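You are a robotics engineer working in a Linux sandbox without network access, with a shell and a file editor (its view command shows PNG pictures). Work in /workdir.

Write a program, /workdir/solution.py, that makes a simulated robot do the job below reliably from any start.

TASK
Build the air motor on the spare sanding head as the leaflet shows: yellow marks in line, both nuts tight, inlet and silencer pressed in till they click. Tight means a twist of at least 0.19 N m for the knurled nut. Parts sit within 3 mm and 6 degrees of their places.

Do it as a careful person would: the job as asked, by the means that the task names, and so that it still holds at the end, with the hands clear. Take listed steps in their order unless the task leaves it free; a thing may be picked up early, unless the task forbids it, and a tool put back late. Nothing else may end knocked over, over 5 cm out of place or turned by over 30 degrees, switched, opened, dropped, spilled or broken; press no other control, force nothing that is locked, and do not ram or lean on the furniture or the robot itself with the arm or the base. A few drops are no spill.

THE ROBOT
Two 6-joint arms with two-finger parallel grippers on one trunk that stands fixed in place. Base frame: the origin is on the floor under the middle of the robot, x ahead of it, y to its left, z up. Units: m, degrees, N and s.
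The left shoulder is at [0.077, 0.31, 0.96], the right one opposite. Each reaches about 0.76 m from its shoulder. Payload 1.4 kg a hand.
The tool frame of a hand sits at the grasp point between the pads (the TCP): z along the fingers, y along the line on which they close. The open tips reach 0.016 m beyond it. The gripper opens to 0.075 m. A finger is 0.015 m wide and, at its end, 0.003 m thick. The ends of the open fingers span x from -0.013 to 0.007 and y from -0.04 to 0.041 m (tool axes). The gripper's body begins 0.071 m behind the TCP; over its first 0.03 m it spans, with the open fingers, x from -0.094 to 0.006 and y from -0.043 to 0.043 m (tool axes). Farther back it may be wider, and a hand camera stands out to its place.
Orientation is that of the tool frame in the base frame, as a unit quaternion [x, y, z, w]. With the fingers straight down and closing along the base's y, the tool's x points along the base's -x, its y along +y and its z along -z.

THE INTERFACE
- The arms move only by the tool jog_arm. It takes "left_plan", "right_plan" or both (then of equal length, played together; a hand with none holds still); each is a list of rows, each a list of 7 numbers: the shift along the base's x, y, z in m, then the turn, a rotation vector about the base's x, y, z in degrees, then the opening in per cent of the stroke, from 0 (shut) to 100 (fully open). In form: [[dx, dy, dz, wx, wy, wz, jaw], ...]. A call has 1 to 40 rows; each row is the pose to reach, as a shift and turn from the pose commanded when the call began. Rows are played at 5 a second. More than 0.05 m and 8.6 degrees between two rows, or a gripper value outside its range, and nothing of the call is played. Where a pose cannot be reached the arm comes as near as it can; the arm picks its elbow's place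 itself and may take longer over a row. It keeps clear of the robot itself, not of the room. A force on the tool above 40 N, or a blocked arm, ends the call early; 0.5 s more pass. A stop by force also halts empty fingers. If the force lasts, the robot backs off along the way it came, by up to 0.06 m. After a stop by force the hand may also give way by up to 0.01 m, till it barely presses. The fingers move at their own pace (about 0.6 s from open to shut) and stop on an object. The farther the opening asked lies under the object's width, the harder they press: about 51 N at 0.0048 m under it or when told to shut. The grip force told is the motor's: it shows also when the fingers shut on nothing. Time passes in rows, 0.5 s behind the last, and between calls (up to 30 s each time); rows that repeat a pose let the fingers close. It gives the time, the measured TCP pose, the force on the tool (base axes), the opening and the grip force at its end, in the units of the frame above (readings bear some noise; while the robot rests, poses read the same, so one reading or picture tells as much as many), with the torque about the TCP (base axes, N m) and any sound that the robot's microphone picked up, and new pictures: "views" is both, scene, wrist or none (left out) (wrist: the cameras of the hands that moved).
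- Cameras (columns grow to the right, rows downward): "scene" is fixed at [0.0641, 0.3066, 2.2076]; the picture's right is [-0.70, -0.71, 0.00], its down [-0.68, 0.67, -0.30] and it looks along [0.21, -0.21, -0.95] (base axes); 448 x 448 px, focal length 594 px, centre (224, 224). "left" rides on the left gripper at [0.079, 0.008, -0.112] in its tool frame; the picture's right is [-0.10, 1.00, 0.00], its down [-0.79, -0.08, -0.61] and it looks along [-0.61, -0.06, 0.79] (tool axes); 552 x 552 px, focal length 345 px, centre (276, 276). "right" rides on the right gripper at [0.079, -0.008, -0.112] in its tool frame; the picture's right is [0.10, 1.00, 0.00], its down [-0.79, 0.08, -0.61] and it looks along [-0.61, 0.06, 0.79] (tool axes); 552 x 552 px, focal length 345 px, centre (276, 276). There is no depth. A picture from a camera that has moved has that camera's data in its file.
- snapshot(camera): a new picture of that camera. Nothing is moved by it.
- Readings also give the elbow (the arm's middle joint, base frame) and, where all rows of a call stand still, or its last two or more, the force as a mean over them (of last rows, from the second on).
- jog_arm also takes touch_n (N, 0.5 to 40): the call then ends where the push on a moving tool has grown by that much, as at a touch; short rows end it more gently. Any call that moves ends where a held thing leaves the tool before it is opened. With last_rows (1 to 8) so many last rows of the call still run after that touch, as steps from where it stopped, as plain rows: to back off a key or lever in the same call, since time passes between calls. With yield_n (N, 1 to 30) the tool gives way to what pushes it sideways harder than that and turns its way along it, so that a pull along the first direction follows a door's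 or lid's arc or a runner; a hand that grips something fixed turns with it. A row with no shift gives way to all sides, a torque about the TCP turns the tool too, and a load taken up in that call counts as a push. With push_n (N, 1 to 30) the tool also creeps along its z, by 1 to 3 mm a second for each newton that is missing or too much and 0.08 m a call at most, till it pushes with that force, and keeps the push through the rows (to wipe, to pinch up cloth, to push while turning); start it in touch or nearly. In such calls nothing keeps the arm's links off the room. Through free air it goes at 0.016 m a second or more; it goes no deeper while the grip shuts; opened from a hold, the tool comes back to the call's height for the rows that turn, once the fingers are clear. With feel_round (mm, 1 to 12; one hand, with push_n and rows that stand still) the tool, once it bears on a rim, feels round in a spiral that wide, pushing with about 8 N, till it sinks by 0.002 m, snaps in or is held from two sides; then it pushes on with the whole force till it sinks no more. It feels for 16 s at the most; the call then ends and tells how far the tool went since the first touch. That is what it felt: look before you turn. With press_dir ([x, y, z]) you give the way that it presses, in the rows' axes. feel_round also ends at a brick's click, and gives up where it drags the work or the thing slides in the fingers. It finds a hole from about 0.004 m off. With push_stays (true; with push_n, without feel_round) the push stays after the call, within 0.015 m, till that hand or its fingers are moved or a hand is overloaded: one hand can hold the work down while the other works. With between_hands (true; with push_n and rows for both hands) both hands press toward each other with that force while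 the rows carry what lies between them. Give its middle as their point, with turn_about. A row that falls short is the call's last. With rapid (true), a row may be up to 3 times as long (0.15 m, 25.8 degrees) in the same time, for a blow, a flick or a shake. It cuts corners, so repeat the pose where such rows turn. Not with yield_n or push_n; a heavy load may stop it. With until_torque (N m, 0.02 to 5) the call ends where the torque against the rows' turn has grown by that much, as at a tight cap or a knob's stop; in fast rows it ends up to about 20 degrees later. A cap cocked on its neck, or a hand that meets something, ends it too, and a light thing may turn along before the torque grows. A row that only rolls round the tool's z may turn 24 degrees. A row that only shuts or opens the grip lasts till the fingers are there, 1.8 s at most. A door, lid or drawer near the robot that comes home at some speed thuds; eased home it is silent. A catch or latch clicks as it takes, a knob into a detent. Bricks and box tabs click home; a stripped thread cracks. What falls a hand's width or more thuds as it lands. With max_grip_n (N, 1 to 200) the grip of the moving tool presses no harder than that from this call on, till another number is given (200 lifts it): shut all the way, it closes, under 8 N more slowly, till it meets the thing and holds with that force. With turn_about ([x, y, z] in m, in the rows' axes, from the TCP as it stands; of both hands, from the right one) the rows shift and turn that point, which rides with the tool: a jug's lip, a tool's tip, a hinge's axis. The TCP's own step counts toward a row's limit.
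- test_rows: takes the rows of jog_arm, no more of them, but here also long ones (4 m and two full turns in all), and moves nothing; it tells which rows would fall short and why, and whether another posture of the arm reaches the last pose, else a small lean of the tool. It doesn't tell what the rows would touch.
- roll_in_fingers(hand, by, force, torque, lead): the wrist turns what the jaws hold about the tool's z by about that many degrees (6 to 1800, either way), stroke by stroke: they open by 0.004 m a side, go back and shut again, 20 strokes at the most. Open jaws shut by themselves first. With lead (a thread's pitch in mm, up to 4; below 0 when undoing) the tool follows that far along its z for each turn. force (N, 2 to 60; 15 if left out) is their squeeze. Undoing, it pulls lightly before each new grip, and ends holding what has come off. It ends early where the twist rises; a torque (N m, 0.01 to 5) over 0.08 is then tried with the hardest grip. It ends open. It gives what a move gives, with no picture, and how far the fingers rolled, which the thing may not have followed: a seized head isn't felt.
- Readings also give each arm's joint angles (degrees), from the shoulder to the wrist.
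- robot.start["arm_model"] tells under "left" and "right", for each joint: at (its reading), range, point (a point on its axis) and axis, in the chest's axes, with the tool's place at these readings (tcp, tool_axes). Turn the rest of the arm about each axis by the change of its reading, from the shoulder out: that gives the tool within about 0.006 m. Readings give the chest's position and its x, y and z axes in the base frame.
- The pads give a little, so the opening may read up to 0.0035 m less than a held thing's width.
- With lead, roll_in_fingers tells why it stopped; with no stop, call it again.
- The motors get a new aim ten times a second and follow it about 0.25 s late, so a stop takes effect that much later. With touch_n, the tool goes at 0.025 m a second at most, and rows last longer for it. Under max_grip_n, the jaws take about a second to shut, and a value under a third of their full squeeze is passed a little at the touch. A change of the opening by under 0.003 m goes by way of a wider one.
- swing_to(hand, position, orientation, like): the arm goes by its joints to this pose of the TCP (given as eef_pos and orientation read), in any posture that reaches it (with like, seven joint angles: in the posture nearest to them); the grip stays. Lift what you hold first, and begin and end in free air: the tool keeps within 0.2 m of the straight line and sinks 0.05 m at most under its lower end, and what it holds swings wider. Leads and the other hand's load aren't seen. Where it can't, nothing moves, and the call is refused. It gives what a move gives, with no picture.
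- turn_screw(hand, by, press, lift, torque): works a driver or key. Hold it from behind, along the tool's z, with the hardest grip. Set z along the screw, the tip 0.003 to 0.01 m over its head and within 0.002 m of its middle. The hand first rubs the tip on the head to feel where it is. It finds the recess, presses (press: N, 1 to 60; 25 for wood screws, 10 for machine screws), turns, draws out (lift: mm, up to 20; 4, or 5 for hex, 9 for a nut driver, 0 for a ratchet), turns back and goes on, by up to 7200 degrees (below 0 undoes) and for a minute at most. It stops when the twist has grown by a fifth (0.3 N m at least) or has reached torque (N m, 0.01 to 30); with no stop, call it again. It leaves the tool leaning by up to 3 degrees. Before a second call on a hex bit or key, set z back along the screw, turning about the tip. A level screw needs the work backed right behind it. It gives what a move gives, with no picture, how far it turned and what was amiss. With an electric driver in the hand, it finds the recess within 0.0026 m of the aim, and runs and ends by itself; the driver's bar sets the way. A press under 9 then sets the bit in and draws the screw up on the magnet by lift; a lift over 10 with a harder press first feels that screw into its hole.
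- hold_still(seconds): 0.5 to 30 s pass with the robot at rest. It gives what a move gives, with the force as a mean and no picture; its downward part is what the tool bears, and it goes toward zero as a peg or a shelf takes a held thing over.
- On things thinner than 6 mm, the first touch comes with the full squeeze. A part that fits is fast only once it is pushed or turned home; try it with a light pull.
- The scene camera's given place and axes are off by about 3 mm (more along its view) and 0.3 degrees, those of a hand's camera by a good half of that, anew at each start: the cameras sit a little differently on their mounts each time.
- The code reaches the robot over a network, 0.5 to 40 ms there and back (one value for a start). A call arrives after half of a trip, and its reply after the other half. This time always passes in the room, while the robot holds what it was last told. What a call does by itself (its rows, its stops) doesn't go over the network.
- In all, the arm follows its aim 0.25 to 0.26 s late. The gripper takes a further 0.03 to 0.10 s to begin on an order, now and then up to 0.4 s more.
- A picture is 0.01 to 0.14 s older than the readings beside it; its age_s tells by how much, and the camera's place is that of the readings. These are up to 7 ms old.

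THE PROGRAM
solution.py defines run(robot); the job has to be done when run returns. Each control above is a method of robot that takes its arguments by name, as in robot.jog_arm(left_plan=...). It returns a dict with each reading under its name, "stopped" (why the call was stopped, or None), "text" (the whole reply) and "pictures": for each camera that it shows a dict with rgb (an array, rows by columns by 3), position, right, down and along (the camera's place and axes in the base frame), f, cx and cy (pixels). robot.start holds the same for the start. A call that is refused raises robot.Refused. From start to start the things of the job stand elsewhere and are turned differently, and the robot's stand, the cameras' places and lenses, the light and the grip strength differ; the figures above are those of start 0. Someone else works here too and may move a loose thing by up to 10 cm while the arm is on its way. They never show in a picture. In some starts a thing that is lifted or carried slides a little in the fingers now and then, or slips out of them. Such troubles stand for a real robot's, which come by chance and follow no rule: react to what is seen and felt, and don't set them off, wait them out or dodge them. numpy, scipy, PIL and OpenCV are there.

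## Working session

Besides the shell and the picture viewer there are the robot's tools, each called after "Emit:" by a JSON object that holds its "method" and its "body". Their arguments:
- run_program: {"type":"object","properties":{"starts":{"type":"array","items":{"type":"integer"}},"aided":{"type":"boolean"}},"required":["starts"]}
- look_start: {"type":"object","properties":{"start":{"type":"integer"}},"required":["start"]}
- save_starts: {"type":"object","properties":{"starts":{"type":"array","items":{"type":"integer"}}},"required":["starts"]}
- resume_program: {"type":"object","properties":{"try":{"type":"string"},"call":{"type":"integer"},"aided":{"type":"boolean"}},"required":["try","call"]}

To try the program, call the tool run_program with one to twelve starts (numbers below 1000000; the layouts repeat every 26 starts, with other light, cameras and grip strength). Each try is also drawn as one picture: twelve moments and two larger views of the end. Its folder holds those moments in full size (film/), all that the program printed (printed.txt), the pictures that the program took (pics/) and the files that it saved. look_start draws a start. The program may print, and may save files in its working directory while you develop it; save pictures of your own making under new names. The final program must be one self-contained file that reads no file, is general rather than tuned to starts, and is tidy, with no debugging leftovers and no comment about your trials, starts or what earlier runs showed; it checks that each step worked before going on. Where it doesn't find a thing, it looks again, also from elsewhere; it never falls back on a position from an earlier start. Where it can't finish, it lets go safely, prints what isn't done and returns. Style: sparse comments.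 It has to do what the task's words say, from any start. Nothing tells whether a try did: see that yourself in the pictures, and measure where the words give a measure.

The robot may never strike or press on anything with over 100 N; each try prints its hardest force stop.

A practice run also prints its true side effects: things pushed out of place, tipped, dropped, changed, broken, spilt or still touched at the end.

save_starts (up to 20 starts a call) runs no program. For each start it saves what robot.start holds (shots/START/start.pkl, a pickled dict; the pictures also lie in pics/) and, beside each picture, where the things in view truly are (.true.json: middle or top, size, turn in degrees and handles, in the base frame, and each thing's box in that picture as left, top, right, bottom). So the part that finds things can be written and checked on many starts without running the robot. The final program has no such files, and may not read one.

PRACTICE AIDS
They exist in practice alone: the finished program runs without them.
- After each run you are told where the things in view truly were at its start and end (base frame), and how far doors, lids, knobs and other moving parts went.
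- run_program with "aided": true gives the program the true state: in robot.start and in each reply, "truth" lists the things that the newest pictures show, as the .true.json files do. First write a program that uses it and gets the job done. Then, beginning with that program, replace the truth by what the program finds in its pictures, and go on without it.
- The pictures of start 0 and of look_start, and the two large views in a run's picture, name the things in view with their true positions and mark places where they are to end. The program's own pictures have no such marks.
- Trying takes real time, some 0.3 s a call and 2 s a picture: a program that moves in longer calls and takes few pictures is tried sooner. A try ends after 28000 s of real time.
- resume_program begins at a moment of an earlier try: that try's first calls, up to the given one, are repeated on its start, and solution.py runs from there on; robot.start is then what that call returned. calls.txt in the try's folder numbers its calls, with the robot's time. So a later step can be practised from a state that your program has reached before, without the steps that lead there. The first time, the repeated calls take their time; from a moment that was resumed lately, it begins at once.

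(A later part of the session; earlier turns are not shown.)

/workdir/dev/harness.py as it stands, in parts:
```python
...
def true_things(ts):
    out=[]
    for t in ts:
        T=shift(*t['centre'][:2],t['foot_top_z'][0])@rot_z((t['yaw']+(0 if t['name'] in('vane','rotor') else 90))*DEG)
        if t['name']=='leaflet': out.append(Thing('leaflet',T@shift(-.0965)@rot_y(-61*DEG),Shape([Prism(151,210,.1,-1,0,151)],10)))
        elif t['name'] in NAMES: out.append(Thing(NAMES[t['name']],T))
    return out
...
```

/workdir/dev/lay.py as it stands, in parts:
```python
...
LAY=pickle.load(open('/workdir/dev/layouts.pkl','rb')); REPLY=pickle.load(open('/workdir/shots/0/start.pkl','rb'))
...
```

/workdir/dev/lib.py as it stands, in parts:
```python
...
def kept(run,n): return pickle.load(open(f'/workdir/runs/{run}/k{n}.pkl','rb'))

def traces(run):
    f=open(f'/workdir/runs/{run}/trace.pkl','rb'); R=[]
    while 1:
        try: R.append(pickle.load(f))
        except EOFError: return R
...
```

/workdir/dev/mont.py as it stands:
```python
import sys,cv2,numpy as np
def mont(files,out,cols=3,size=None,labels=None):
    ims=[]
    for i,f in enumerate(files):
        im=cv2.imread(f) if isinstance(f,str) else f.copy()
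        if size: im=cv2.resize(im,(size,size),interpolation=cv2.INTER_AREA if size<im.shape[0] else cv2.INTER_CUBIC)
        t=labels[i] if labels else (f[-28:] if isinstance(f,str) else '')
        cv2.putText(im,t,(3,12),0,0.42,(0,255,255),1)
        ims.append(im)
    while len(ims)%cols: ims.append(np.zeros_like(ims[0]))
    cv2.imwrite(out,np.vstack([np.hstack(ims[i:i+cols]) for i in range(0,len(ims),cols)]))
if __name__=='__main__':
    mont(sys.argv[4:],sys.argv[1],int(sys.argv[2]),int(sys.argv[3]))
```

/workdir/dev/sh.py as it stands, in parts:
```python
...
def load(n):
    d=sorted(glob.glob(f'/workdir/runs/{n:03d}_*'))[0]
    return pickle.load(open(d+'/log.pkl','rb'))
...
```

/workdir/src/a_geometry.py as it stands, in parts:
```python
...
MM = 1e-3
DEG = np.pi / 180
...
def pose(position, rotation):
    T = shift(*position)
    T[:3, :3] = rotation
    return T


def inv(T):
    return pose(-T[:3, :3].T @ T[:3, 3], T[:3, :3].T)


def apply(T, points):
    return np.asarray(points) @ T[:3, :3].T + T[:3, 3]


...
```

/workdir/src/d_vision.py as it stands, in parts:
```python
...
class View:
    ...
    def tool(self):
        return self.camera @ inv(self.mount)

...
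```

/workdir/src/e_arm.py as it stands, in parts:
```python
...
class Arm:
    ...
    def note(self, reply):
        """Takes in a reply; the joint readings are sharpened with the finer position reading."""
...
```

```bash
cd /workdir; cat dev/harness.py dev/main.py dev/mk.py dev/build.py dev/ed.py dev/lib.py dev/lay.py dev/show.py dev/lg
```

```text
import pickle,time,sys
np.set_printoptions(suppress=True,linewidth=200)
class Counted:
    def __init__(s,r,n=0): s.r=r; s.n=n; s.start=r.start; s.Refused=r.Refused; s.truth={}; s.log=[]
    def __getstate__(s): return dict(n=s.n)
    def __setstate__(s,d): s.__dict__.update(d)
    def __getattr__(s,k):
        f=getattr(s.r,k)
        def g(**a):
            s.n+=1; r=f(**a)
            for t in r.get('truth') or []: s.truth[(t['name'],*t['centre'])]=t
            [log(l,level=0) for l in r['text'].split('\n') if l.startswith('heard')]
            s.last=r; return r
        return g
NAMES={'ball bearing':'bearing','motor shaft':'shaft','end plate':'plate','rotor':'rotor','motor cylinder':'cylinder','vane':'vane','motor cover':'cover','washer':'washer','knurled nut':'nut','air inlet':'inlet','silencer':'silencer','vane block':'block','parts board':'board'}
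def true_things(ts):
    out=[]
    for t in ts:
        T=shift(*t['centre'][:2],t['foot_top_z'][0])@rot_z((t['yaw']+(0 if t['name'] in('vane','rotor') else 90))*DEG)
        if t['name']=='leaflet': out.append(Thing('leaflet',T@shift(-.0965)@rot_y(-61*DEG),Shape([Prism(151,210,.1,-1,0,151)],10)))
        elif t['name'] in NAMES: out.append(Thing(NAMES[t['name']],T))
    return out
U=np.r_[[MM]*3,[DEG]*3]; ROBOT=None; PRINT=-1; KEEP=[0]
def log(*a,level=1,keep=None):
    if ROBOT is None: return
    t=' '.join(' '.join(str(x).split()) if isinstance(x,np.ndarray) else str(x) for x in a).replace('[ ','[').replace(' ]',']')
    if keep:
        views,part,T=keep
        pickle.dump((views,part.kind,part.pose,T,[a.in_hand for a in JOB.arms if a.held],JOB.head),open(f'k{ROBOT.n}.pkl','wb'))
    with open('log.txt','a') as f: f.write(f'{level} {ROBOT.n} {t}\n')
    if level<=PRINT: print(ROBOT.n,t)
def _view_state(s): return {k:v for k,v in s.__dict__.items() if k not in('tones','clear')}
View.__getstate__=_view_state
def _named_shape(k): return HEAD if k=='head' else SHAPES[k]
def _shape_reduce(s,p):
    for k,v in [('head',HEAD),*SHAPES.items()]:
        if v is s: return _named_shape,(k,)
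    return object.__reduce_ex__(s,p)
Shape.__reduce_ex__=_shape_reduce
import types
_m=types.ModuleType('sol'); sys.modules['sol']=_m
for _k,_v in list(globals().items()):
    if (isinstance(_v,type) or _k=='_named_shape') and _v.__module__==_view_state.__module__: _v.__module__='sol'; setattr(_m,_k,_v)

def wrench(arm): return np.r_[arm.reply[arm.hand+'_force'],arm.reply[arm.hand+'_ft_torque']]
def weigh(arm):
    T=arm.tool; out=[]
    for z in (.04,0,.04,0):
        arm.go(shift(z=z)@T,.01); out.append(np.r_[wrench(arm),jacobian(arm.hand,arm.reading).T@wrench(arm),arm.command-arm.reading])
    pickle.dump(out,open('wr.pkl','ab')); log('  weigh',arm.held.kind,np.array(out)[:,2],np.mean(out,0)[:3].round(1))
def keep_survey(job,views):
    import os; log('cwd',os.getcwd())
    for v in views: v.camera,v.mount=v.arm.camera_at(v.motor),v.arm.mount
    pickle.dump((views,job.head,list(ROBOT.truth.values())),open('survey.pkl','wb'))

def trace(arm,before,part,options):
    r=arm.reply
    with open('trace.pkl','ab') as f: pickle.dump(dict(n=ROBOT.n,h=arm.hand,r0=before,c0=arm.command,c=np.array([c for c,_ in part]),r=arm.reading,off=arm.offset,w=wrench(arm),force=arm.force,fp=arm.force_point,width=arm.width,by=sys._getframe(2).f_code.co_name,reply={k:v for k,v in r.items() if k not in('pictures','truth')},opt=options),f)
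import os
START=int(os.getcwd().split('start')[-1]) if '_start' in os.getcwd() else -1

def extra(arm): return [l for l in arm.reply['text'].split('\n') if not l.startswith(('left_','right_','chest','time')) and 'joints allow' not in l]
def nut_test(J,arm,carried,seat):
    part=arm.held; hold=inv(carried); stud=upright(seat); sp=J.space(arm)
    ok=[a for a in range(-150,151,5) if sp.comfort(stud@rot_z(a*DEG)@hold,.034)>.5]; log('range',ok); a0,a1=min(max(ok),70),max(min(ok),-70); now=0; total=0
    def arc(a,b): return [arm.reach(stud@rot_z(x*DEG)@hold) for x in np.linspace(a,b,2+int(abs(a-b)/7.5))[1:]]
    for k in range(30):
        arm.force=-3*UP*(k<4); arm.follow(arc(now,a1)); total+=now-a1
        log('stroke',k,total,'strain',arm.strain.round(1),'Mz',wrench(arm)[5],'z',((arm.tool@carried)[2,3]-TABLE_Z).round(4),arm.width,extra(arm)); st=abs(arm.strain[5])
        arm.force=0*UP; arm.relax(); arm.grip(.034); arm.follow(arc(a1,a0),ease=True); now=a0
        f=J.inspect(part,J.at(0,np.sign((inv(J.head)@stud)[1,3])*36,138),.015); stud[2,3]=f.pose[2,3]
        J.sq=getattr(J,'sq',20)*(1.4 if st>2.2 else 1)
        if J.sq>150: break
        arm.grip(0,J.sq)
    J.sq=20; J.leave(arm,carried); part.built=True
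def press_test(J,arm,carried,seat):
    part=arm.held; q=arm.q; r=arm.reading
    for F in (5,10,15,20,25,30):
        arm.force=-F*UP; arm.force_point=carried[:3,3]; arm.play([r+arm.bias(q)]*3)
        log('press',F,wrench(arm),(gap(arm.tool@carried,seat)/U).round(1),((arm.reading-r)/DEG).round(1),extra(arm))
        if 'click' in arm.reply['text']: break
    arm.force=0*UP; arm.play([r]); J.leave(arm,carried); J.inspect(part,seat,.012); part.built=True
import traceback
def run(robot):
    global ROBOT,JOB
    if RESUME:
        JOB,first=pickle.load(open(RESUME,'rb')); ROBOT=Counted(robot,JOB.arms[0].robot.n)
        for a in JOB.arms: a.robot=ROBOT
        for t in JOB.things: t.shape.__dict__.setdefault('tint',None)
    else:
        ROBOT=Counted(robot); JOB=Job(ROBOT); JOB.survey(); first=0
    t0=time.time()
    try:
        if 'experiment' in globals(): return experiment(JOB)
        for i,step in list(enumerate(JOB.steps()+[lambda:0]))[first:LAST+1]:
            pickle.dump((JOB,i),open(f'ck{i}_{ROBOT.n}.pkl','wb'))
            if i<LAST: step()
    except Exception as e:
        print('step',locals().get('i'),ROBOT.n,''.join(traceback.format_exc().splitlines(True)[-5:])); log(traceback.format_exc())
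    print('real',round(time.time()-t0),'cpu',round(time.process_time()))
"mk.py [last step] [run-folder step] [extra.py]: builds a development solution.py"
import sys,glob,subprocess
a=[x for x in sys.argv[1:] if not x.endswith('.py')]; last=int(a[0]) if a else 99; res=None
if len(a)>1: res=glob.glob(f'/workdir/runs/{a[1]}/ck{a[2]}_*.pkl')[0]; print(res)
open('/tmp/cfg.py','w').write(f'LAST={last}; RESUME={res!r}\n')
subprocess.run(['python3','/workdir/dev/build.py','/workdir/dev/harness.py','/tmp/cfg.py','/workdir/dev/main.py']+[x for x in sys.argv[1:] if x.endswith('.py')])
import sys,glob
parts=[open(f).read().rstrip('\n')+'\n' for f in sorted(glob.glob('/workdir/src/*.py'))]+[open(f).read() for f in sys.argv[1:]]
open('/workdir/solution.py','w').write('\n\n'.join(parts))
import re
def sub(f,a,b):
    f='/workdir/'+(f if '/' in f else __import__('glob').glob(f'/workdir/src/{f}_*')[0][9:]); s=open(f).read(); assert s.count(a)==1,(f,s.count(a),a); open(f,'w').write(s.replace(a,b))
def put(f,text):
    "replaces the def/class whose header begins text (same indent), or appends it"
    f=__import__('glob').glob(f'/workdir/src/{f}_*')[0]; s=open(f).read(); text=text.strip('\n')+'\n'
    ind,kind,name=re.match(r'( *)(def|class) (\w+)',text).groups()
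    ms=list(re.finditer(rf'^{ind}{kind} {name}\b.*\n(?:\n*{ind} +.*\n)*',s,re.M)); assert len(ms)<2,name
    s=s[:ms[0].start()]+text+s[ms[0].end():] if ms else s.rstrip('\n')+('\n\n' if ind else '\n\n\n')+text
    open(f,'w').write(s)
def cut(f,name):
    f=__import__('glob').glob(f'/workdir/src/{f}_*')[0]; s=open(f).read()
    m=re.search(rf'\n*^( *)(?:def|class) {name}\b.*\n(?:\n*\1 +.*\n)*',s,re.M); open(f,'w').write(s[:m.start()]+'\n'+s[m.end():])
import os
os.environ['OPENBLAS_NUM_THREADS']='1'
import sys,glob,pickle,time,json
sys.path.insert(0,'/workdir/dev')
from mont import mont
for _f in sorted(glob.glob('/workdir/src/*.py')): exec(compile(open(_f).read(),_f,'exec'))
np.set_printoptions(suppress=True,linewidth=200)
def campose(p): return pose(p['position'],Rotation.from_matrix(np.c_[p['right'],p['down'],p['along']]).as_matrix())
def overlay(view,items,size=400,pad=1.25,gamma=.7,box=None):
    px=[view.edges(s,T)[1] for s,T in items]; a=px[0] if len(px[0]) else view.project(items[0][1][None,:3,3])
    c=(a.max(0)+a.min(0))/2; r=max((a.max(0)-a.min(0)).max()/2*pad,14)
    if box is not None: c,r=np.array(box[:2],float),box[2]
    k=size/(2*r); M=np.array([[-k,0,size/2+k*c[0]],[0,-k,size/2+k*c[1]]])
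    im=cv2.warpAffine((255*(view.rgb[...,::-1]/255.)**gamma).astype('u1'),M,(size,size),flags=cv2.INTER_CUBIC)
    for a,col in zip(px,[(0,0,255),(0,255,255),(255,0,255),(255,255,0)]*9):
        for u in a: cv2.circle(im,tuple(np.round((M@np.r_[u,1])*16).astype(int)),14,col,-1,cv2.LINE_AA,4)
    return im
def tune(make,par,obs,freedom,free=None,iters=5,marks=None):
    "fit shape parameters; obs: list of [views,T]"
    par=dict(par); keys=free or list(par)
    for it in range(iters):
        sh=make(**par); A=np.eye(len(keys))*2; b=np.zeros(len(keys)); reach=max(1.5,4-it)
        alt=[make(**{**par,k:par[k]+1e-5}) for k in keys]; sup=[]
        for n,o in enumerate(obs):
            f=Fit(o[0],sh,o[1],freedom,start=o[2] if len(o)>2 else None,reaches=(reach,reach),marks=marks[n] if marks else None); o[2:]=[f.pose]; T=f.pose; sup.append(f.support)
            rows=[]
            for v in o[0]:
                local,px,nr=v.edges(sh,T)
                if len(local)<5: continue
                e,w=v.find_edges(px,nr,reach); w=w/(1+(e/(reach/3))**2)
                PJ=np.einsum('ni,nij->nj',nr,pixel_jacobian(v,apply(T,local),T[:3,3])); cols=[]
                for s2 in alt:
                    l2=s2.edges(apply(inv(T),v.camera[:3,3]))[0]
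                    from scipy.spatial import cKDTree
                    d,i=cKDTree(l2).query(local); dl=(l2[i]-local)*(d<1e-6)[:,None]/1e-5
                    cols.append((PJ[:,:3]*(dl@T[:3,:3].T)).sum(1))
                rows.append(np.column_stack([PJ@freedom*(0 if marks else 1),*cols,e,w]))
            if not rows: continue
            R=np.vstack(rows); J=R[:,:-2]; H=J.T@(R[:,-1:]*J); g=J.T@(R[:,-1]*R[:,-2]); S=H[6:,:6]@np.linalg.inv(H[:6,:6]+np.eye(6))
            A+=H[6:,6:]-S@H[:6,6:]; b+=g[6:]
        d=np.clip(np.linalg.solve(A,b)*1.3,-2,2)
        for k,x in zip(keys,d): par[k]=round(par[k]+x,3)+1.1e-4
    print({k:round(float(v),2) for k,v in par.items()},'support',np.round(np.percentile(sup,[0,50]),2))
    return par
class FakeRobot:
    def __init__(s,reply): s.start=reply
    def snapshot(s,camera): return {'pictures':{camera:s.pic}}
def logview(a,e):
    a.note(e['reply']); a.command,a.sag=e['command'],e['sag']; a.robot.pic=e['p']; v=a.view(); v.tag=e['tag']; return v
U=np.r_[[MM]*3,[DEG]*3]
def surveys(): return {int(d.split('start')[1]):d for d in sorted(glob.glob('/workdir/runs/01[0-3]_start*')) if os.path.exists(d+'/log.pkl')}
def loadlog(d): return [e for e in pickle.load(open(d+'/log.pkl','rb')) if e['h']!='scene']
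NAMES={'ball bearing':'bearing','motor shaft':'shaft','end plate':'plate','rotor':'rotor','motor cylinder':'cylinder','vane':'vane','motor cover':'cover','washer':'washer','knurled nut':'nut','air inlet':'inlet','silencer':'silencer','vane block':'block','parts board':'board'}
def truths(log):
    out={}
    for e in log:
        for t in e.get('truth') or []:
            if t['name'] in NAMES: out[(t['name'],*t['centre'])]=(NAMES[t['name']],shift(*t['centre'][:2],t['foot_top_z'][0])@rot_z((t['yaw']+90)*DEG))
    return list(out.values())
exec(compile(open('/workdir/dev/harness.py').read(),'harness','exec'))
def kept(run,n): return pickle.load(open(f'/workdir/runs/{run}/k{n}.pkl','rb'))

def traces(run):
    f=open(f'/workdir/runs/{run}/trace.pkl','rb'); R=[]
    while 1:
        try: R.append(pickle.load(f))
        except EOFError: return R
def scatter(pts,size=(420,330),xs=1,ys=.5):
    "pts: x,y,colour,marker"
    P=np.array(pts,float); lo,hi=P[:,:2].min(0),P[:,:2].max(0); lo,hi=lo-.05*(hi-lo),hi+.05*(hi-lo); im=np.full((size[1],size[0],3),255,'u1')
    f=lambda x,y:(int((x-lo[0])/(hi[0]-lo[0])*size[0]),int((hi[1]-y)/(hi[1]-lo[1])*size[1]))
    for x in np.arange(np.ceil(lo[0]/xs),hi[0]/xs)*xs: cv2.line(im,f(x,lo[1]),f(x,hi[1]),(210,)*3); cv2.putText(im,f'{x:g}',(f(x,0)[0],size[1]-3),0,.35,(0,0,0))
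    for y in np.arange(np.ceil(lo[1]/ys),hi[1]/ys)*ys: cv2.line(im,f(lo[0],y),f(hi[0],y),(210,)*3); cv2.putText(im,f'{y:g}',(1,f(0,y)[1]),0,.35,(0,0,0))
    for x,y,c,m in P: cv2.drawMarker(im,f(x,y),[(0,0,0),(0,0,255),(0,160,0),(255,0,0),(255,0,255),(0,160,255)][int(c)],[0,1,3,4][int(m)],6)
    return im
from lib import *
HEADS=pickle.load(open('/workdir/dev/heads.pkl','rb'))
def layout(s):
    "true things of layout s as far as known"
    ts={}
    for f in glob.glob('/workdir/shots/*/**/*.true.json',recursive=True):
        if int(f.split('/')[3])%26==s:
            j=json.load(open(f))
            for t in (j if isinstance(j,list) else j['things']): ts[(t['name'],*t['centre'])]=t
    for k,d in surveys().items():
        if k%26==s: ts.update({(t['name'],*t['centre']):t for e in loadlog(d)[:40] for t in e['truth']})
    for f in glob.glob('/workdir/runs/*/survey.pkl'):
        if int(f.split('start')[1].split('/')[0])%26==s: ts.update({(t['name'],*t['centre']):t for t in pickle.load(open(f,'rb'))[2]}); break
    return list(ts.values())
if not os.path.exists('/workdir/dev/layouts.pkl'): pickle.dump({s:layout(s) for s in range(26)},open('/workdir/dev/layouts.pkl','wb'))
LAY=pickle.load(open('/workdir/dev/layouts.pkl','rb')); REPLY=pickle.load(open('/workdir/shots/0/start.pkl','rb'))
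def fake(s):
    J=Job(FakeRobot(REPLY)); J.head=HEADS[s]; J.things=true_things(LAY[s])+[Thing('head',J.head,HEAD)]; J.walls=np.array([[0,-1,J.head[1,3]+.58]]); return J
"show.py run n... [pad=] [size=]: overlays of kept views"
from lib import *
o=dict(pad=1.6,size=300,cols=4,raw=0); o.update({k:float(v) for k,v in (x.split('=') for x in sys.argv if '=' in x)}); ims=[]; lab=[]; run=sys.argv[1]
for n in [x for x in sys.argv[2:] if '=' not in x]:
    if 'start' in n: run=n; continue
    views,kind,T0,T,_,H=kept(run,n)
    for v in views:
        c=v.project(apply(T,SHAPES[kind].cloud)); b=(*(c.max(0)+c.min(0))/2,min(np.ptp(c,axis=0).max()/2*o['pad'],300))
        ims.append(overlay(v,[(SHAPES[kind],T if not o['raw'] else shift(z=9)),(HEAD,H if not o['raw'] else shift(z=9))],int(o['size']),box=b)); lab.append(n+v.arm.hand[0])
mont(ims,'/workdir/view/a.png',min(int(o['cols']),len(ims)),labels=lab)
#!/bin/bash
# lg run from to [level]
awk -v a=$2 -v b=$3 -v l=${4:-1} '$1<=l && $2>=a && $2<=b && (l>2 || $3!="tap" && $3!="camera")' /workdir/runs/$1/log.txt | cut -d' ' -f2- | sed -E 's/-?0\.([] ])/0\1/g; s/([[ -])0\./\1./g; s/  */ /g'
```

```bash
cd /workdir; grep -n "stroke\|range" runs/030_start15/log.txt | cut -c1-150 | sed -n '1,40p'; grep "inspect" runs/030_start15/log.txt | tail -28 | cut -c1-80
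```

```text
331:1 508 range [-65, -60, -55, -50, -45, -40, -35, -30, -25, -20, -15, -10, -5, 0, 5, 10, 15, 20, 25, 30, 35, 40, 45, 50, 55, 60, 65, 70]
332:1 509 stroke 0 65 strain [0.9 1.1 -1.7 1.8 -1.3 -1.6] Mz 0.06 z 0.1458 0.0244 []
336:1 516 stroke 1 200 strain [1.2 0.9 0. 0.6 -0.8 -1.1] Mz 0.08 z 0.149 0.0235 []
340:1 523 stroke 2 335 strain [0.8 1.3 -1.4 1.6 -0.8 -1.8] Mz 0.07 z 0.1474 0.0235 []
344:1 530 stroke 3 470 strain [1.1 1.1 -0.9 1.2 -0.7 -1.] Mz 0.06 z 0.1473 0.0234 []
348:1 537 stroke 4 605 strain [1.3 0.9 -0.2 0.9 -1.1 -1.8] Mz 0.05 z 0.1467 0.0238 []
352:1 544 stroke 5 740 strain [0.9 1.4 -1.8 2.1 -0.9 -1.7] Mz 0.08 z 0.1462 0.0242 []
356:1 551 stroke 6 875 strain [0.9 1.1 -0.9 1.5 -0.5 -1.6] Mz 0.07 z 0.1463 0.0238 []
360:1 558 stroke 7 1010 strain [1.5 1.2 -1.5 2. -0.7 -1.1] Mz 0.06 z 0.145 0.0236 []
364:1 565 stroke 8 1145 strain [1.2 1.4 -1.5 2. -0.9 -1.7] Mz 0.07 z 0.1461 0.0237 []
368:1 572 stroke 9 1280 strain [1.2 1.4 -1.8 2.2 -0.7 -1.2] Mz 0.1 z 0.1448 0.0238 []
372:1 579 stroke 10 1415 strain [1.4 1. -0.5 1.2 -0.5 -1.4] Mz 0.09 z 0.1442 0.0238 []
376:1 586 stroke 11 1550 strain [1.2 1.2 -1.1 1.6 -0.9 -1.6] Mz 0.05 z 0.1433 0.0235 []
380:1 593 stroke 12 1685 strain [1.4 1.2 -1.4 2. -0.8 -1.7] Mz 0.04 z 0.1431 0.0238 []
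384:1 600 stroke 13 1820 strain [1.3 0.8 0.5 0.5 -0.9 -1.8] Mz 0.13 z 0.1434 0.0237 []
388:1 607 stroke 14 1955 strain [1. 1.1 -0.9 1.3 -1. -1.9] Mz 0.06 z 0.1423 0.0234 []
392:1 614 stroke 15 2090 strain [1.1 1.1 -0.6 1.2 -0.5 -1.4] Mz 0.05 z 0.1433 0.0237 []
396:1 621 stroke 16 2225 strain [1.1 1.2 -1.1 1.8 -0.7 -1.9] Mz 0.04 z 0.142 0.0238 []
400:1 628 stroke 17 2360 strain [1.3 1. -0.6 1.3 -1.3 -2.] Mz 0.18 z 0.14 0.0242 []
404:1 635 stroke 18 2495 strain [1.4 1.4 -1.6 2.3 -0.9 -2.7] Mz 0.27 z 0.1414 0.0238 []
409:1 643 stroke 19 2630 strain [-0.3 0.2 0. 0.4 0. -1.] Mz 0.02 z 0.1479 0.0 []
414:1 651 stroke 20 2765 strain [-0.1 0.2 0.1 0.1 -0.9 -1.4] Mz 0.07 z 0.1476 0.0002 []
419:1 659 stroke 21 2900 strain [-0.2 0.2 0.1 0.2 0.1 -0.9] Mz 0.06 z 0.1465 0.0001 []
423:1 666 stroke 22 3035 strain [2.8 0.8 -0.5 2. 0.4 -1.5] Mz 0.26 z 0.14 0.0227 []
428:1 674 stroke 23 3170 strain [-0.2 0.2 0.1 0.1 -0.7 -0.8] Mz 0.03 z 0.1477 0.0 []
433:1 682 stroke 24 3305 strain [-0.1 0.2 0.1 0.1 -0.9 -1.2] Mz 0.06 z 0.1475 0.0 []
437:1 689 stroke 25 3440 strain [2.5 0.9 -0.6 2. 0.5 -1.2] Mz 0.22 z 0.1407 0.0221 []
441:1 696 stroke 26 3575 strain [2.7 0.8 -0. 1.5 0.3 -1.6] Mz 0.18 z 0.1412 0.0218 []
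445:1 703 stroke 27 3710 strain [2.7 1. -0.8 2.1 0.2 -1.5] Mz 0.24 z 0.1409 0.0223 []
450:1 711 stroke 28 3845 strain [0. 0.2 0.1 0.1 -0.6 -0.7] Mz 0.05 z 0.1471 0.0 []
1 514   inspect [0. -0.4 7.4 -0.7 -1. -89.8] 0.82 164
1 521   inspect [0.1 -0.5 6.8 -0.6 -1.1 -89.8] 0.79 160
1 528   inspect [-0. -0.3 6.2 0.4 0.9 -89.8] 0.8 165
1 535   inspect [0.2 -0.7 6.1 -0.5 -1. -89.8] 0.8 163
1 542   inspect [0.1 -0.6 5.6 -0.6 -1.2 -89.8] 0.79 164
1 549   inspect [0. -0.5 5.1 -1.1 -0.5 -89.8] 0.82 157
1 556   inspect [0.1 -0.7 4.8 -0.6 -1.1 -89.8] 0.82 159
1 563   inspect [0.1 -0.6 4.3 -0.6 -1.2 -89.8] 0.78 164
1 570   inspect [0. -0.4 3.8 -1. -0.8 -89.8] 0.76 163
1 577   inspect [0.1 -0.5 3.4 -0.9 -1.1 -89.8] 0.76 156
1 584   inspect [0. -0.1 2.7 0.5 0.9 -89.8] 0.77 165
1 591   inspect [0.1 -0.6 2.6 -0.7 -1.1 -89.8] 0.77 162
1 598   inspect [0. -0.4 2.2 -0.7 -0.8 -89.8] 0.78 160
1 605   inspect [0.1 -0.2 1.5 0.5 1.1 -89.8] 0.76 165
1 612   inspect [0.2 -0.5 1.4 -0.6 -1.2 -89.8] 0.8 163
1 619   inspect [-0. -0.6 1. -1. -0.9 -89.8] 0.83 157
1 626   inspect [0.1 -0.5 0.5 -0.7 -1. -89.8] 0.83 164
1 633   inspect [0.1 -0.5 -0. -0.6 -1.1 -89.8] 0.84 156
1 640   inspect [0. -0.3 -0.1 -0.7 -1. -89.8] 0.82 154
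1 648   inspect [-0.1 -0.4 -0.1 -1. -0.7 -89.8] 0.79 149
1 656   inspect [-0.1 -0.3 -0.1 -0.8 -0.9 -89.8] 0.85 155
1 664   inspect [-0. -0.4 -0.2 -0.6 -1.2 -89.8] 0.86 151
1 671   inspect [-0. -0.5 -0.1 -0.6 -1.1 -89.8] 0.81 146
1 679   inspect [0. -0.3 -0.1 -0.7 -0.8 -89.8] 0.78 156
1 687   inspect [0.1 -0.5 -0.1 -0.8 -1. -89.8] 0.84 156
1 694   inspect [-0.1 -0.4 -0.1 -0.9 -0.9 -89.8] 0.81 156
1 701   inspect [-0. -0.4 -0.1 -0.6 -1. -89.8] 0.8 148
1 708   inspect [-0. -0.4 -0.1 -0.9 -1. -89.8] 0.85 157
```

```bash
cd /workdir/dev; cat > t.py <<'E'
from lib import *
J,i=pickle.load(open(glob.glob('/workdir/runs/030_start15/ck15_*')[0],'rb'))
R=traces('030_start15')
views,kind,T0,T,ih,H=kept('030_start15',506) if os.path.exists('/workdir/runs/030_start15/k506.pkl') else kept('030_start15',507)
ih=ih[0]
for r in R:
    if 505<=r['n']<=545 or 620<=r['n']<=668:
        a=[x for x in J.arms if x.hand==r['h']][0]; a.note(r['reply']); a.command=r['c'][-1]; a.force=r['force']; a.force_point=r['fp']
        P=inv(J.head)@a.tool@ih
        print(r['n'],r['h'][0],r['by'],(P[:3,3]/MM).round(1),(a.q/DEG).round(0),r['w'],r['width'],r['opt'])
E
python3 t.py | cut -c1-190; ./lg 030_start15 493 509 2
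```

```text
493 inspect [0 -.1 .5 0 -.5 -.1] .97 75
493 FETCH nut [.368 -.425 .74] right 1.83 pitch 35
495 relocate nut [-5. .9 1.3 .2 0 0] .88 90
496 land [-.02 .28 -.21 .3 -.1 -.18] [-.6 -.3 -.9] q3 124
497 relocate nut [.4 .4 0 .3 0 0] .86 91
497 pick miss [1.1 .6 -1.1] [.3 -.2 .2]
499 width 24.4 17.6
503 land [.29 -.09 .05 .15 -.15 -.19] [-1.8 1.6 .2] q3 78
505 held [.1 0 -.2 -.1 .8 .1] .78 117
505 engage [1.4 -1.1 -9.9 .3 -.8 0]
508 held [.1 .1 .1 -.2 1. .2] .76 116
508 engage [.5 .4 5.1 .7 -1. 0]
508 range [-65, -60, -55, -50, -45, -40, -35, -30, -25, -20, -15, -10, -5, 0, 5, 10, 15, 20, 25, 30, 35, 40, 45, 50, 55, 60, 65, 70]
509 stroke 0 65 strain [.9 1.1 -1.7 1.8 -1.3 -1.6] Mz .06 z .1458 .0244 []Traceback (most recent call last):
  File "/workdir/dev/t.py", line 4, in <module>
    views,kind,T0,T,ih,H=kept('030_start15',506) if os.path.exists('/workdir/runs/030_start15/k506.pkl') else kept('030_start15',507)
                                                                                                              ~~~~^^^^^^^^^^^^^^^^^^^
  File "/workdir/dev/lib.py", line 61, in kept
    def kept(run,n): return pickle.load(open(f'/workdir/runs/{run}/k{n}.pkl','rb'))
                                        ~~~~^^^^^^^^^^^^^^^^^^^^^^^^^^^^^^^^^^^^^^
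FileNotFoundError: [Errno 2] No such file or directory: '/workdir/runs/030_start15/k507.pkl'
```

```bash
cd /workdir/dev; sed -i "s/^views,kind.*/views,kind,T0,T,ih,H=kept('030_start15',508)/; s/<=545/<=530/; s/<=668/<=651/" t.py; python3 t.py | cut -c1-170
```

```text
506 r rub [ -0.5  35.5 145.6] [33. 34. 82. 29. -1. -2.] [ 0.8   0.   -1.5  -0.09 -0.07  0.01] 0.0243 {}
509 r follow [ -0.1  37.5 145.8] [ 40.  56.  41.  72. -35. -71.] [-5.   -4.    0.6  -0.01  0.05  0.06] 0.0244 {}
510 r relax [ -0.8  38.5 145.5] [ 40.  56.  41.  73. -35. -72.] [ 0.5   0.3   0.5   0.04  0.   -0.03] 0.0243 {}
511 r grip [ -0.9  38.3 145.5] [ 40.  56.  41.  72. -35. -72.] [ 2.4   2.6   0.8   0.04 -0.03 -0.04] 0.0342 {'max_grip_n': 200}
512 r follow [  0.1  38.1 149.4] [25. 55. 43. 71. 36. 71.] [-3.6  -1.1  -0.7   0.04 -0.01 -0.01] 0.0342 {}
515 r grip [  1.6  38.  149.4] [25. 55. 43. 71. 36. 71.] [-1.5   0.7  -0.9  -0.04 -0.03  0.  ] 0.0236 {'max_grip_n': 20}
516 r follow [  1.9  36.1 149. ] [ 40.  56.  40.  73. -35. -71.] [-4.7  -4.7   2.3   0.    0.03  0.08] 0.0235 {}
517 r relax [  1.6  36.9 148.5] [ 40.  56.  40.  73. -35. -72.] [-3.6  -3.3  -3.2   0.01  0.01 -0.01] 0.0235 {}
518 r grip [  1.6  37.  148.8] [ 40.  56.  40.  73. -35. -72.] [-4.4  -4.6  -1.3   0.06  0.    0.02] 0.0336 {'max_grip_n': 200}
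519 r follow [  1.9  38.  148. ] [25. 55. 44. 70. 36. 71.] [-0.3   1.    0.    0.01 -0.03 -0.04] 0.0336 {}
522 r grip [  1.8  36.7 148.2] [25. 55. 43. 70. 36. 71.] [-3.9   0.   -0.1  -0.04 -0.03 -0.03] 0.0238 {'max_grip_n': 20}
523 r follow [  0.9  36.9 147.4] [ 40.  56.  41.  72. -35. -71.] [-5.3  -4.9   1.5  -0.01  0.06  0.07] 0.0235 {}
524 r relax [  0.5  37.4 147.2] [ 40.  56.  41.  72. -35. -71.] [-0.5  -1.   -1.2   0.    0.01  0.  ] 0.0234 {}
525 r grip [  0.5  37.4 147.2] [ 40.  56.  41.  72. -35. -71.] [-0.3   0.3  -0.5   0.01 -0.01 -0.01] 0.0335 {'max_grip_n': 200}
526 r follow [ -0.2  37.  147.9] [25. 55. 44. 70. 36. 71.] [-3.   -0.1  -0.2  -0.01 -0.01 -0.04] 0.0335 {}
529 r grip [  1.7  37.4 148. ] [25. 55. 44. 70. 36. 71.] [-3.6  -0.6   0.8   0.   -0.06 -0.04] 0.024 {'max_grip_n': 20}
530 r follow [  2.1  36.1 147.2] [ 40.  56.  41.  72. -35. -72.] [-4.3  -5.6   2.   -0.02  0.06  0.06] 0.0234 {}
620 r grip [  0.9  38.7 142.3] [25. 55. 44. 69. 36. 71.] [ 3.4   2.3   0.5  -0.05  0.02  0.  ] 0.0238 {'max_grip_n': 20}
621 r follow [  2.4  36.2 142. ] [ 40.  56.  43.  70. -35. -71.] [-5.1  -5.    0.   -0.06  0.06  0.04] 0.0238 {}
622 r relax [  1.6  36.7 141.7] [ 40.  56.  43.  70. -35. -71.] [-1.7  -2.2  -0.8  -0.01  0.01 -0.03] 0.0238 {}
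623 r grip [  1.8  36.9 141.8] [ 40.  56.  43.  70. -35. -71.] [-1.7  -2.9  -2.    0.02  0.01 -0.04] 0.0339 {'max_grip_n': 200}
624 r follow [  0.8  36.7 140.5] [25. 54. 46. 68. 36. 71.] [-0.3   0.2   0.1  -0.02  0.01 -0.03] 0.0339 {}
627 r grip [  1.9  37.5 140.3] [25. 55. 45. 69. 36. 71.] [-5.6  -1.4   0.1   0.01 -0.1  -0.04] 0.0239 {'max_grip_n': 20}
628 r follow [  1.  37. 140.] [ 40.  56.  43.  71. -35. -71.] [-5.5  -5.3   0.4  -0.01  0.05  0.18] 0.0242 {}
629 r relax [  0.4  37.3 139.6] [ 40.  56.  43.  71. -35. -71.] [-2.6  -1.6  -1.7   0.   -0.03  0.02] 0.0241 {}
630 r grip [  0.4  37.7 139.8] [ 40.  56.  43.  71. -35. -71.] [-2.8  -3.5  -1.7   0.05 -0.01 -0.03] 0.0341 {'max_grip_n': 200}
631 r follow [  0.9  37.8 141. ] [25. 55. 45. 69. 36. 71.] [-3.4  -0.9  -0.9  -0.05 -0.03 -0.07] 0.0341 {}
634 r grip [  1.6  38.  141.3] [25. 55. 45. 69. 36. 71.] [-6.4  -1.4   1.    0.04 -0.08 -0.02] 0.0235 {'max_grip_n': 20}
635 r follow [  2.6  35.9 141.3] [ 40.  55.  44.  69. -35. -70.] [-4.6  -6.9  -0.3   0.03  0.07  0.27] 0.0238 {}
636 r relax [  1.8  36.3 141.1] [ 40.  56.  43.  70. -35. -71.] [-0.5  -1.3  -0.1   0.01 -0.02  0.07] 0.0239 {}
637 r grip [  1.8  36.3 141.2] [ 40.  55.  43.  70. -35. -71.] [-0.9  -0.2   0.4   0.04  0.02 -0.04] 0.0338 {'max_grip_n': 200}
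638 r follow [  1.1  38.3 140.4] [25. 55. 45. 68. 36. 71.] [-0.7  -0.9   0.1  -0.02 -0.03 -0.05] 0.0338 {}
641 r grip [  1.4  38.3 140.5] [25. 55. 45. 68. 36. 71.] [-3.2  -0.4   0.2   0.01 -0.01 -0.07] 0.0237 {'max_grip_n': 28.0}
642 r follow [ -2.1  41.6 147.9] [ 39.  43.  66.  47. -28. -45.] [ 2.8   4.1   3.9   0.01 -0.01 -0.07] 0.0 {}
644 r relax [ -2.9  42.8 147.6] [ 39.  43.  66.  47. -28. -44.] [-0.5   0.2   0.4   0.   -0.01 -0.03] 0.0 {}
645 r grip [ -3.6  44.1 147.8] [ 40.  43.  66.  47. -28. -44.] [ 1.5   1.5   0.7  -0.02  0.07 -0.01] 0.0342 {'max_grip_n': 200}
646 r follow [  3.1  38.5 139.8] [25. 55. 45. 68. 36. 71.] [ 2.9   0.9   1.2   0.04 -0.01 -0.04] 0.0342 {}
649 r grip [  0.9  37.7 139.6] [25. 55. 45. 69. 36. 71.] [ 3.2   1.8   1.1  -0.07  0.05  0.02] 0.0236 {'max_grip_n': 28.0}
650 r follow [ 10.3  44.1 147.9] [33. 33. 84. 22. -0. -1.] [ 0.    1.2  -0.2  -0.01  0.02 -0.05] 0.0002 {}
```

```bash
cd /workdir/dev; cat > t.py <<'E'
from lay import *
for s in range(26):
    ts=true_things(LAY[s]); by=lambda k:[t for t in ts if t.kind==k]
    out=[]
    for k,h in (('inlet','board'),('silencer','board'),('washer','board'),('shaft','block')):
        for t in by(k)[:2]:
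            p=(apply(inv(by(h)[0].pose),t.pose[:3,3])/MM).round().astype(int) if by(h) else None
            out.append(k[:2]+(str(p).replace('  ',' ') if p is not None and abs(p[:2]).max()<110 else '@%.2f,%.2f,%d'%(*t.pose[:2,3],round((t.pose[2,3]-.74)/MM))))
    print(s,len(ts),' '.join(out))
print([t for t in LAY[16] if t['name']=='silencer'],[t for t in LAY[6] if 'nut' in t['name']],[t for t in LAY[0] if t['name']=='leaflet'])
E
python3 t.py
```

```text
0 25 in@0.61,-0.20,0 si[109 -76  0] wa[-69 22 16] wa[-68 -22 16] sh[ 40 -28  6]
1 29 in@0.30,-0.07,0 si[65 54 0] wa[-68 21 16] wa[-69 -23 16] sh[ 40 -28  6] sh[ 40 -27  6]
2 22 in@0.68,-0.09,0 si[ 1 51 0] wa[-68 -21 16] wa[-68 22 16] sh[ 39 -27  6]
3 22 in@0.36,-0.36,0 si@0.57,-0.48,0 wa[-67 23 16] wa[-68 -21 16] sh[ 41 -27  6]
4 22 in@0.47,-0.21,10 si@0.46,-0.36,0 wa[-68 23 16] wa[-68 -21 16] sh[ 40 -28  6]
5 22 in@0.53,-0.33,0 si@0.28,-0.37,0 wa[-68 22 16] wa[-69 -22 16] sh[ 40 -27  6]
6 22 in@0.32,-0.28,0 si@0.59,-0.42,0 wa[-67 23 16] wa[-68 -22 16] sh[ 40 -27  6]
7 22 in[-69 99  0] si@0.45,-0.20,0 wa[-68 23 16] wa[-69 -22 16] sh[ 40 -27  6]
8 22 in@0.29,-0.34,0 si@0.54,-0.30,0 wa[-68 22 16] wa[-67 -23 16] sh[ 41 -27  6]
9 18 in@0.69,-0.33,0 wa@0.48,-0.34,16 wa@0.48,-0.29,16 sh@0.70,0.25,6
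10 22 in@0.28,-0.12,0 si@0.32,-0.09,0 wa[-68 22 16] wa[-67 -22 16] sh[ 40 -27  6]
11 22 in@0.57,-0.45,0 si@0.50,-0.15,0 wa[-69 22 16] wa[-68 -22 16] sh[ 40 -28  6]
12 22 in@0.53,-0.14,0 si@0.42,-0.59,0 wa[-67 23 16] wa[-68 -21 16] sh[ 41 -26  6]
13 22 in[ -1 -60  0] si[-94 85  0] wa[-68 22 16] wa[-68 -22 16] sh[ 40 -27  6]
14 16 in@0.47,-0.36,0 si@0.59,-0.38,0 wa@0.55,-0.24,16 wa@0.55,-0.28,16 sh@0.64,0.25,6
15 22 in[ -27 -102  0] si@0.38,-0.35,0 wa[-68 22 16] wa[-68 -21 16] sh[ 39 -27  6]
16 22 in@0.61,-0.13,0 si@0.67,-0.40,-2 wa[-68 22 16] wa[-68 -22 16] sh[ 40 -27  6]
17 16 wa@0.41,-0.32,16 wa@0.41,-0.36,16 sh@0.53,0.30,6
18 16 wa@0.27,-0.38,16 sh@0.51,0.29,6
19 22 in@0.54,-0.37,0 si@0.64,-0.26,0 wa[-68 23 16] wa[-68 -21 16] sh[ 40 -27  6]
20 22 in@0.43,-0.23,0 si@0.43,-0.55,0 wa[-68 22 16] wa[-68 -22 16] sh[ 40 -27  6]
21 22 in@0.46,-0.38,0 si@0.37,-0.29,10 wa[-69 22 16] wa[-68 -21 16] sh[ 41 -27  6]
22 16 wa@0.41,-0.31,16 wa@0.41,-0.35,16 sh@0.60,0.33,6
23 16 wa@0.46,-0.40,16 wa@0.46,-0.45,16 sh@0.52,0.26,6
24 16 wa@0.46,-0.21,16 wa@0.46,-0.26,16 sh@0.57,0.43,6
25 16 wa@0.45,-0.38,16 wa@0.44,-0.42,16 sh@0.60,0.28,6
[{'name': 'silencer', 'centre': [0.674, -0.404, 0.748], 'size': [0.016, 0.016, 0.048], 'yaw': -87.0, 'tilt': 90, 'foot_top_z': [0.738, 0.758]}] [{'name': 'knurled nut', 'centre': [0.242, -0.184, 0.749], 'size': [0.025, 0.025, 0.018], 'yaw': 7.0, 'tilt': 0, 'foot_top_z': [0.74, 0.758]}, {'name': 'knurled nut', 'centre': [0.391, -0.194, 0.751], 'size': [0.025, 0.025, 0.018], 'yaw': -155.0, 'tilt': 23, 'foot_top_z': [0.736, 0.766]}] [{'name': 'leaflet', 'centre': [0.752, -0.075, 0.873], 'size': [0.42, 0.193, 0.265], 'yaw': -93.0, 'tilt': 0, 'foot_top_z': [0.74, 1.005]}]
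```

```bash
cd /workdir/dev; ls ../runs/030_start15/ck*; ./lg 030_start15 380 492 1 | grep -v "width\|pick miss" | cut -c1-70
```

```text
../runs/030_start15/ck10_357.pkl
../runs/030_start15/ck11_380.pkl
../runs/030_start15/ck12_411.pkl
../runs/030_start15/ck13_435.pkl
../runs/030_start15/ck14_472.pkl
../runs/030_start15/ck15_493.pkl
../runs/030_start15/ck5_201.pkl
../runs/030_start15/ck6_223.pkl
../runs/030_start15/ck7_248.pkl
../runs/030_start15/ck8_310.pkl
../runs/030_start15/ck9_334.pkl
380 inspect [-.6 0 .4 -.1 .1 0] .93 298
380 FETCH bearing [.389 -.302 .74] right 1.85 pitch 30
395 engage [-.7 .7 -11.3 .5 -.9 0]
398 engage [-.4 1. -1.1 -.2 .2 0]
402 engage [-1.4 -.2 -1.2 -.2 .3 0]
406 engage [1.5 .2 7.1 .5 -.4 0]
411 inspect [-.9 0 .4 -.4 .2 .1] .81 233
411 FETCH cover [.332 -.1 .74] left 1.51 pitch 40
425 engage [4.3 -1. -2.5 -.5 -1.5 .4]
429 engage [.6 -.5 9.4 -.5 -.2 .5]
430 slide [-1.2 -.4 -.3 .2 .2 .1] 0
435 inspect [-.2 -.5 .4 .1 .1 .8] .73 468
435 FETCH washer [.461 -.382 .756] right 1.83 pitch 35
450 engage [-2.7 -1.1 -6.7 0 .1 0]
453 engage [3.1 1.3 2.3 .2 .3 0]
457 engage [2.3 2.4 1.8 -.6 1.4 0]
461 engage [1.8 2.3 .8 -.2 -.5 0]
465 engage [-.3 0 8. -.1 .4 0]
466 slide [.8 -.1 2.2 .1 -.2 0] 0
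467 slide [.1 .8 2. .1 -.3 0] 0
472 inspect [-.4 -.1 .3 -.2 -.5 -.1] .91 75
472 FETCH washer [.46 -.338 .756] right 1.86 pitch 25
484 engage [1.5 .5 -7.9 .4 -1.2 0]
487 engage [.9 .1 8.2 .1 -.5 0]
488 slide [-.5 -.4 -.3 -.1 .2 -.1] 0
```

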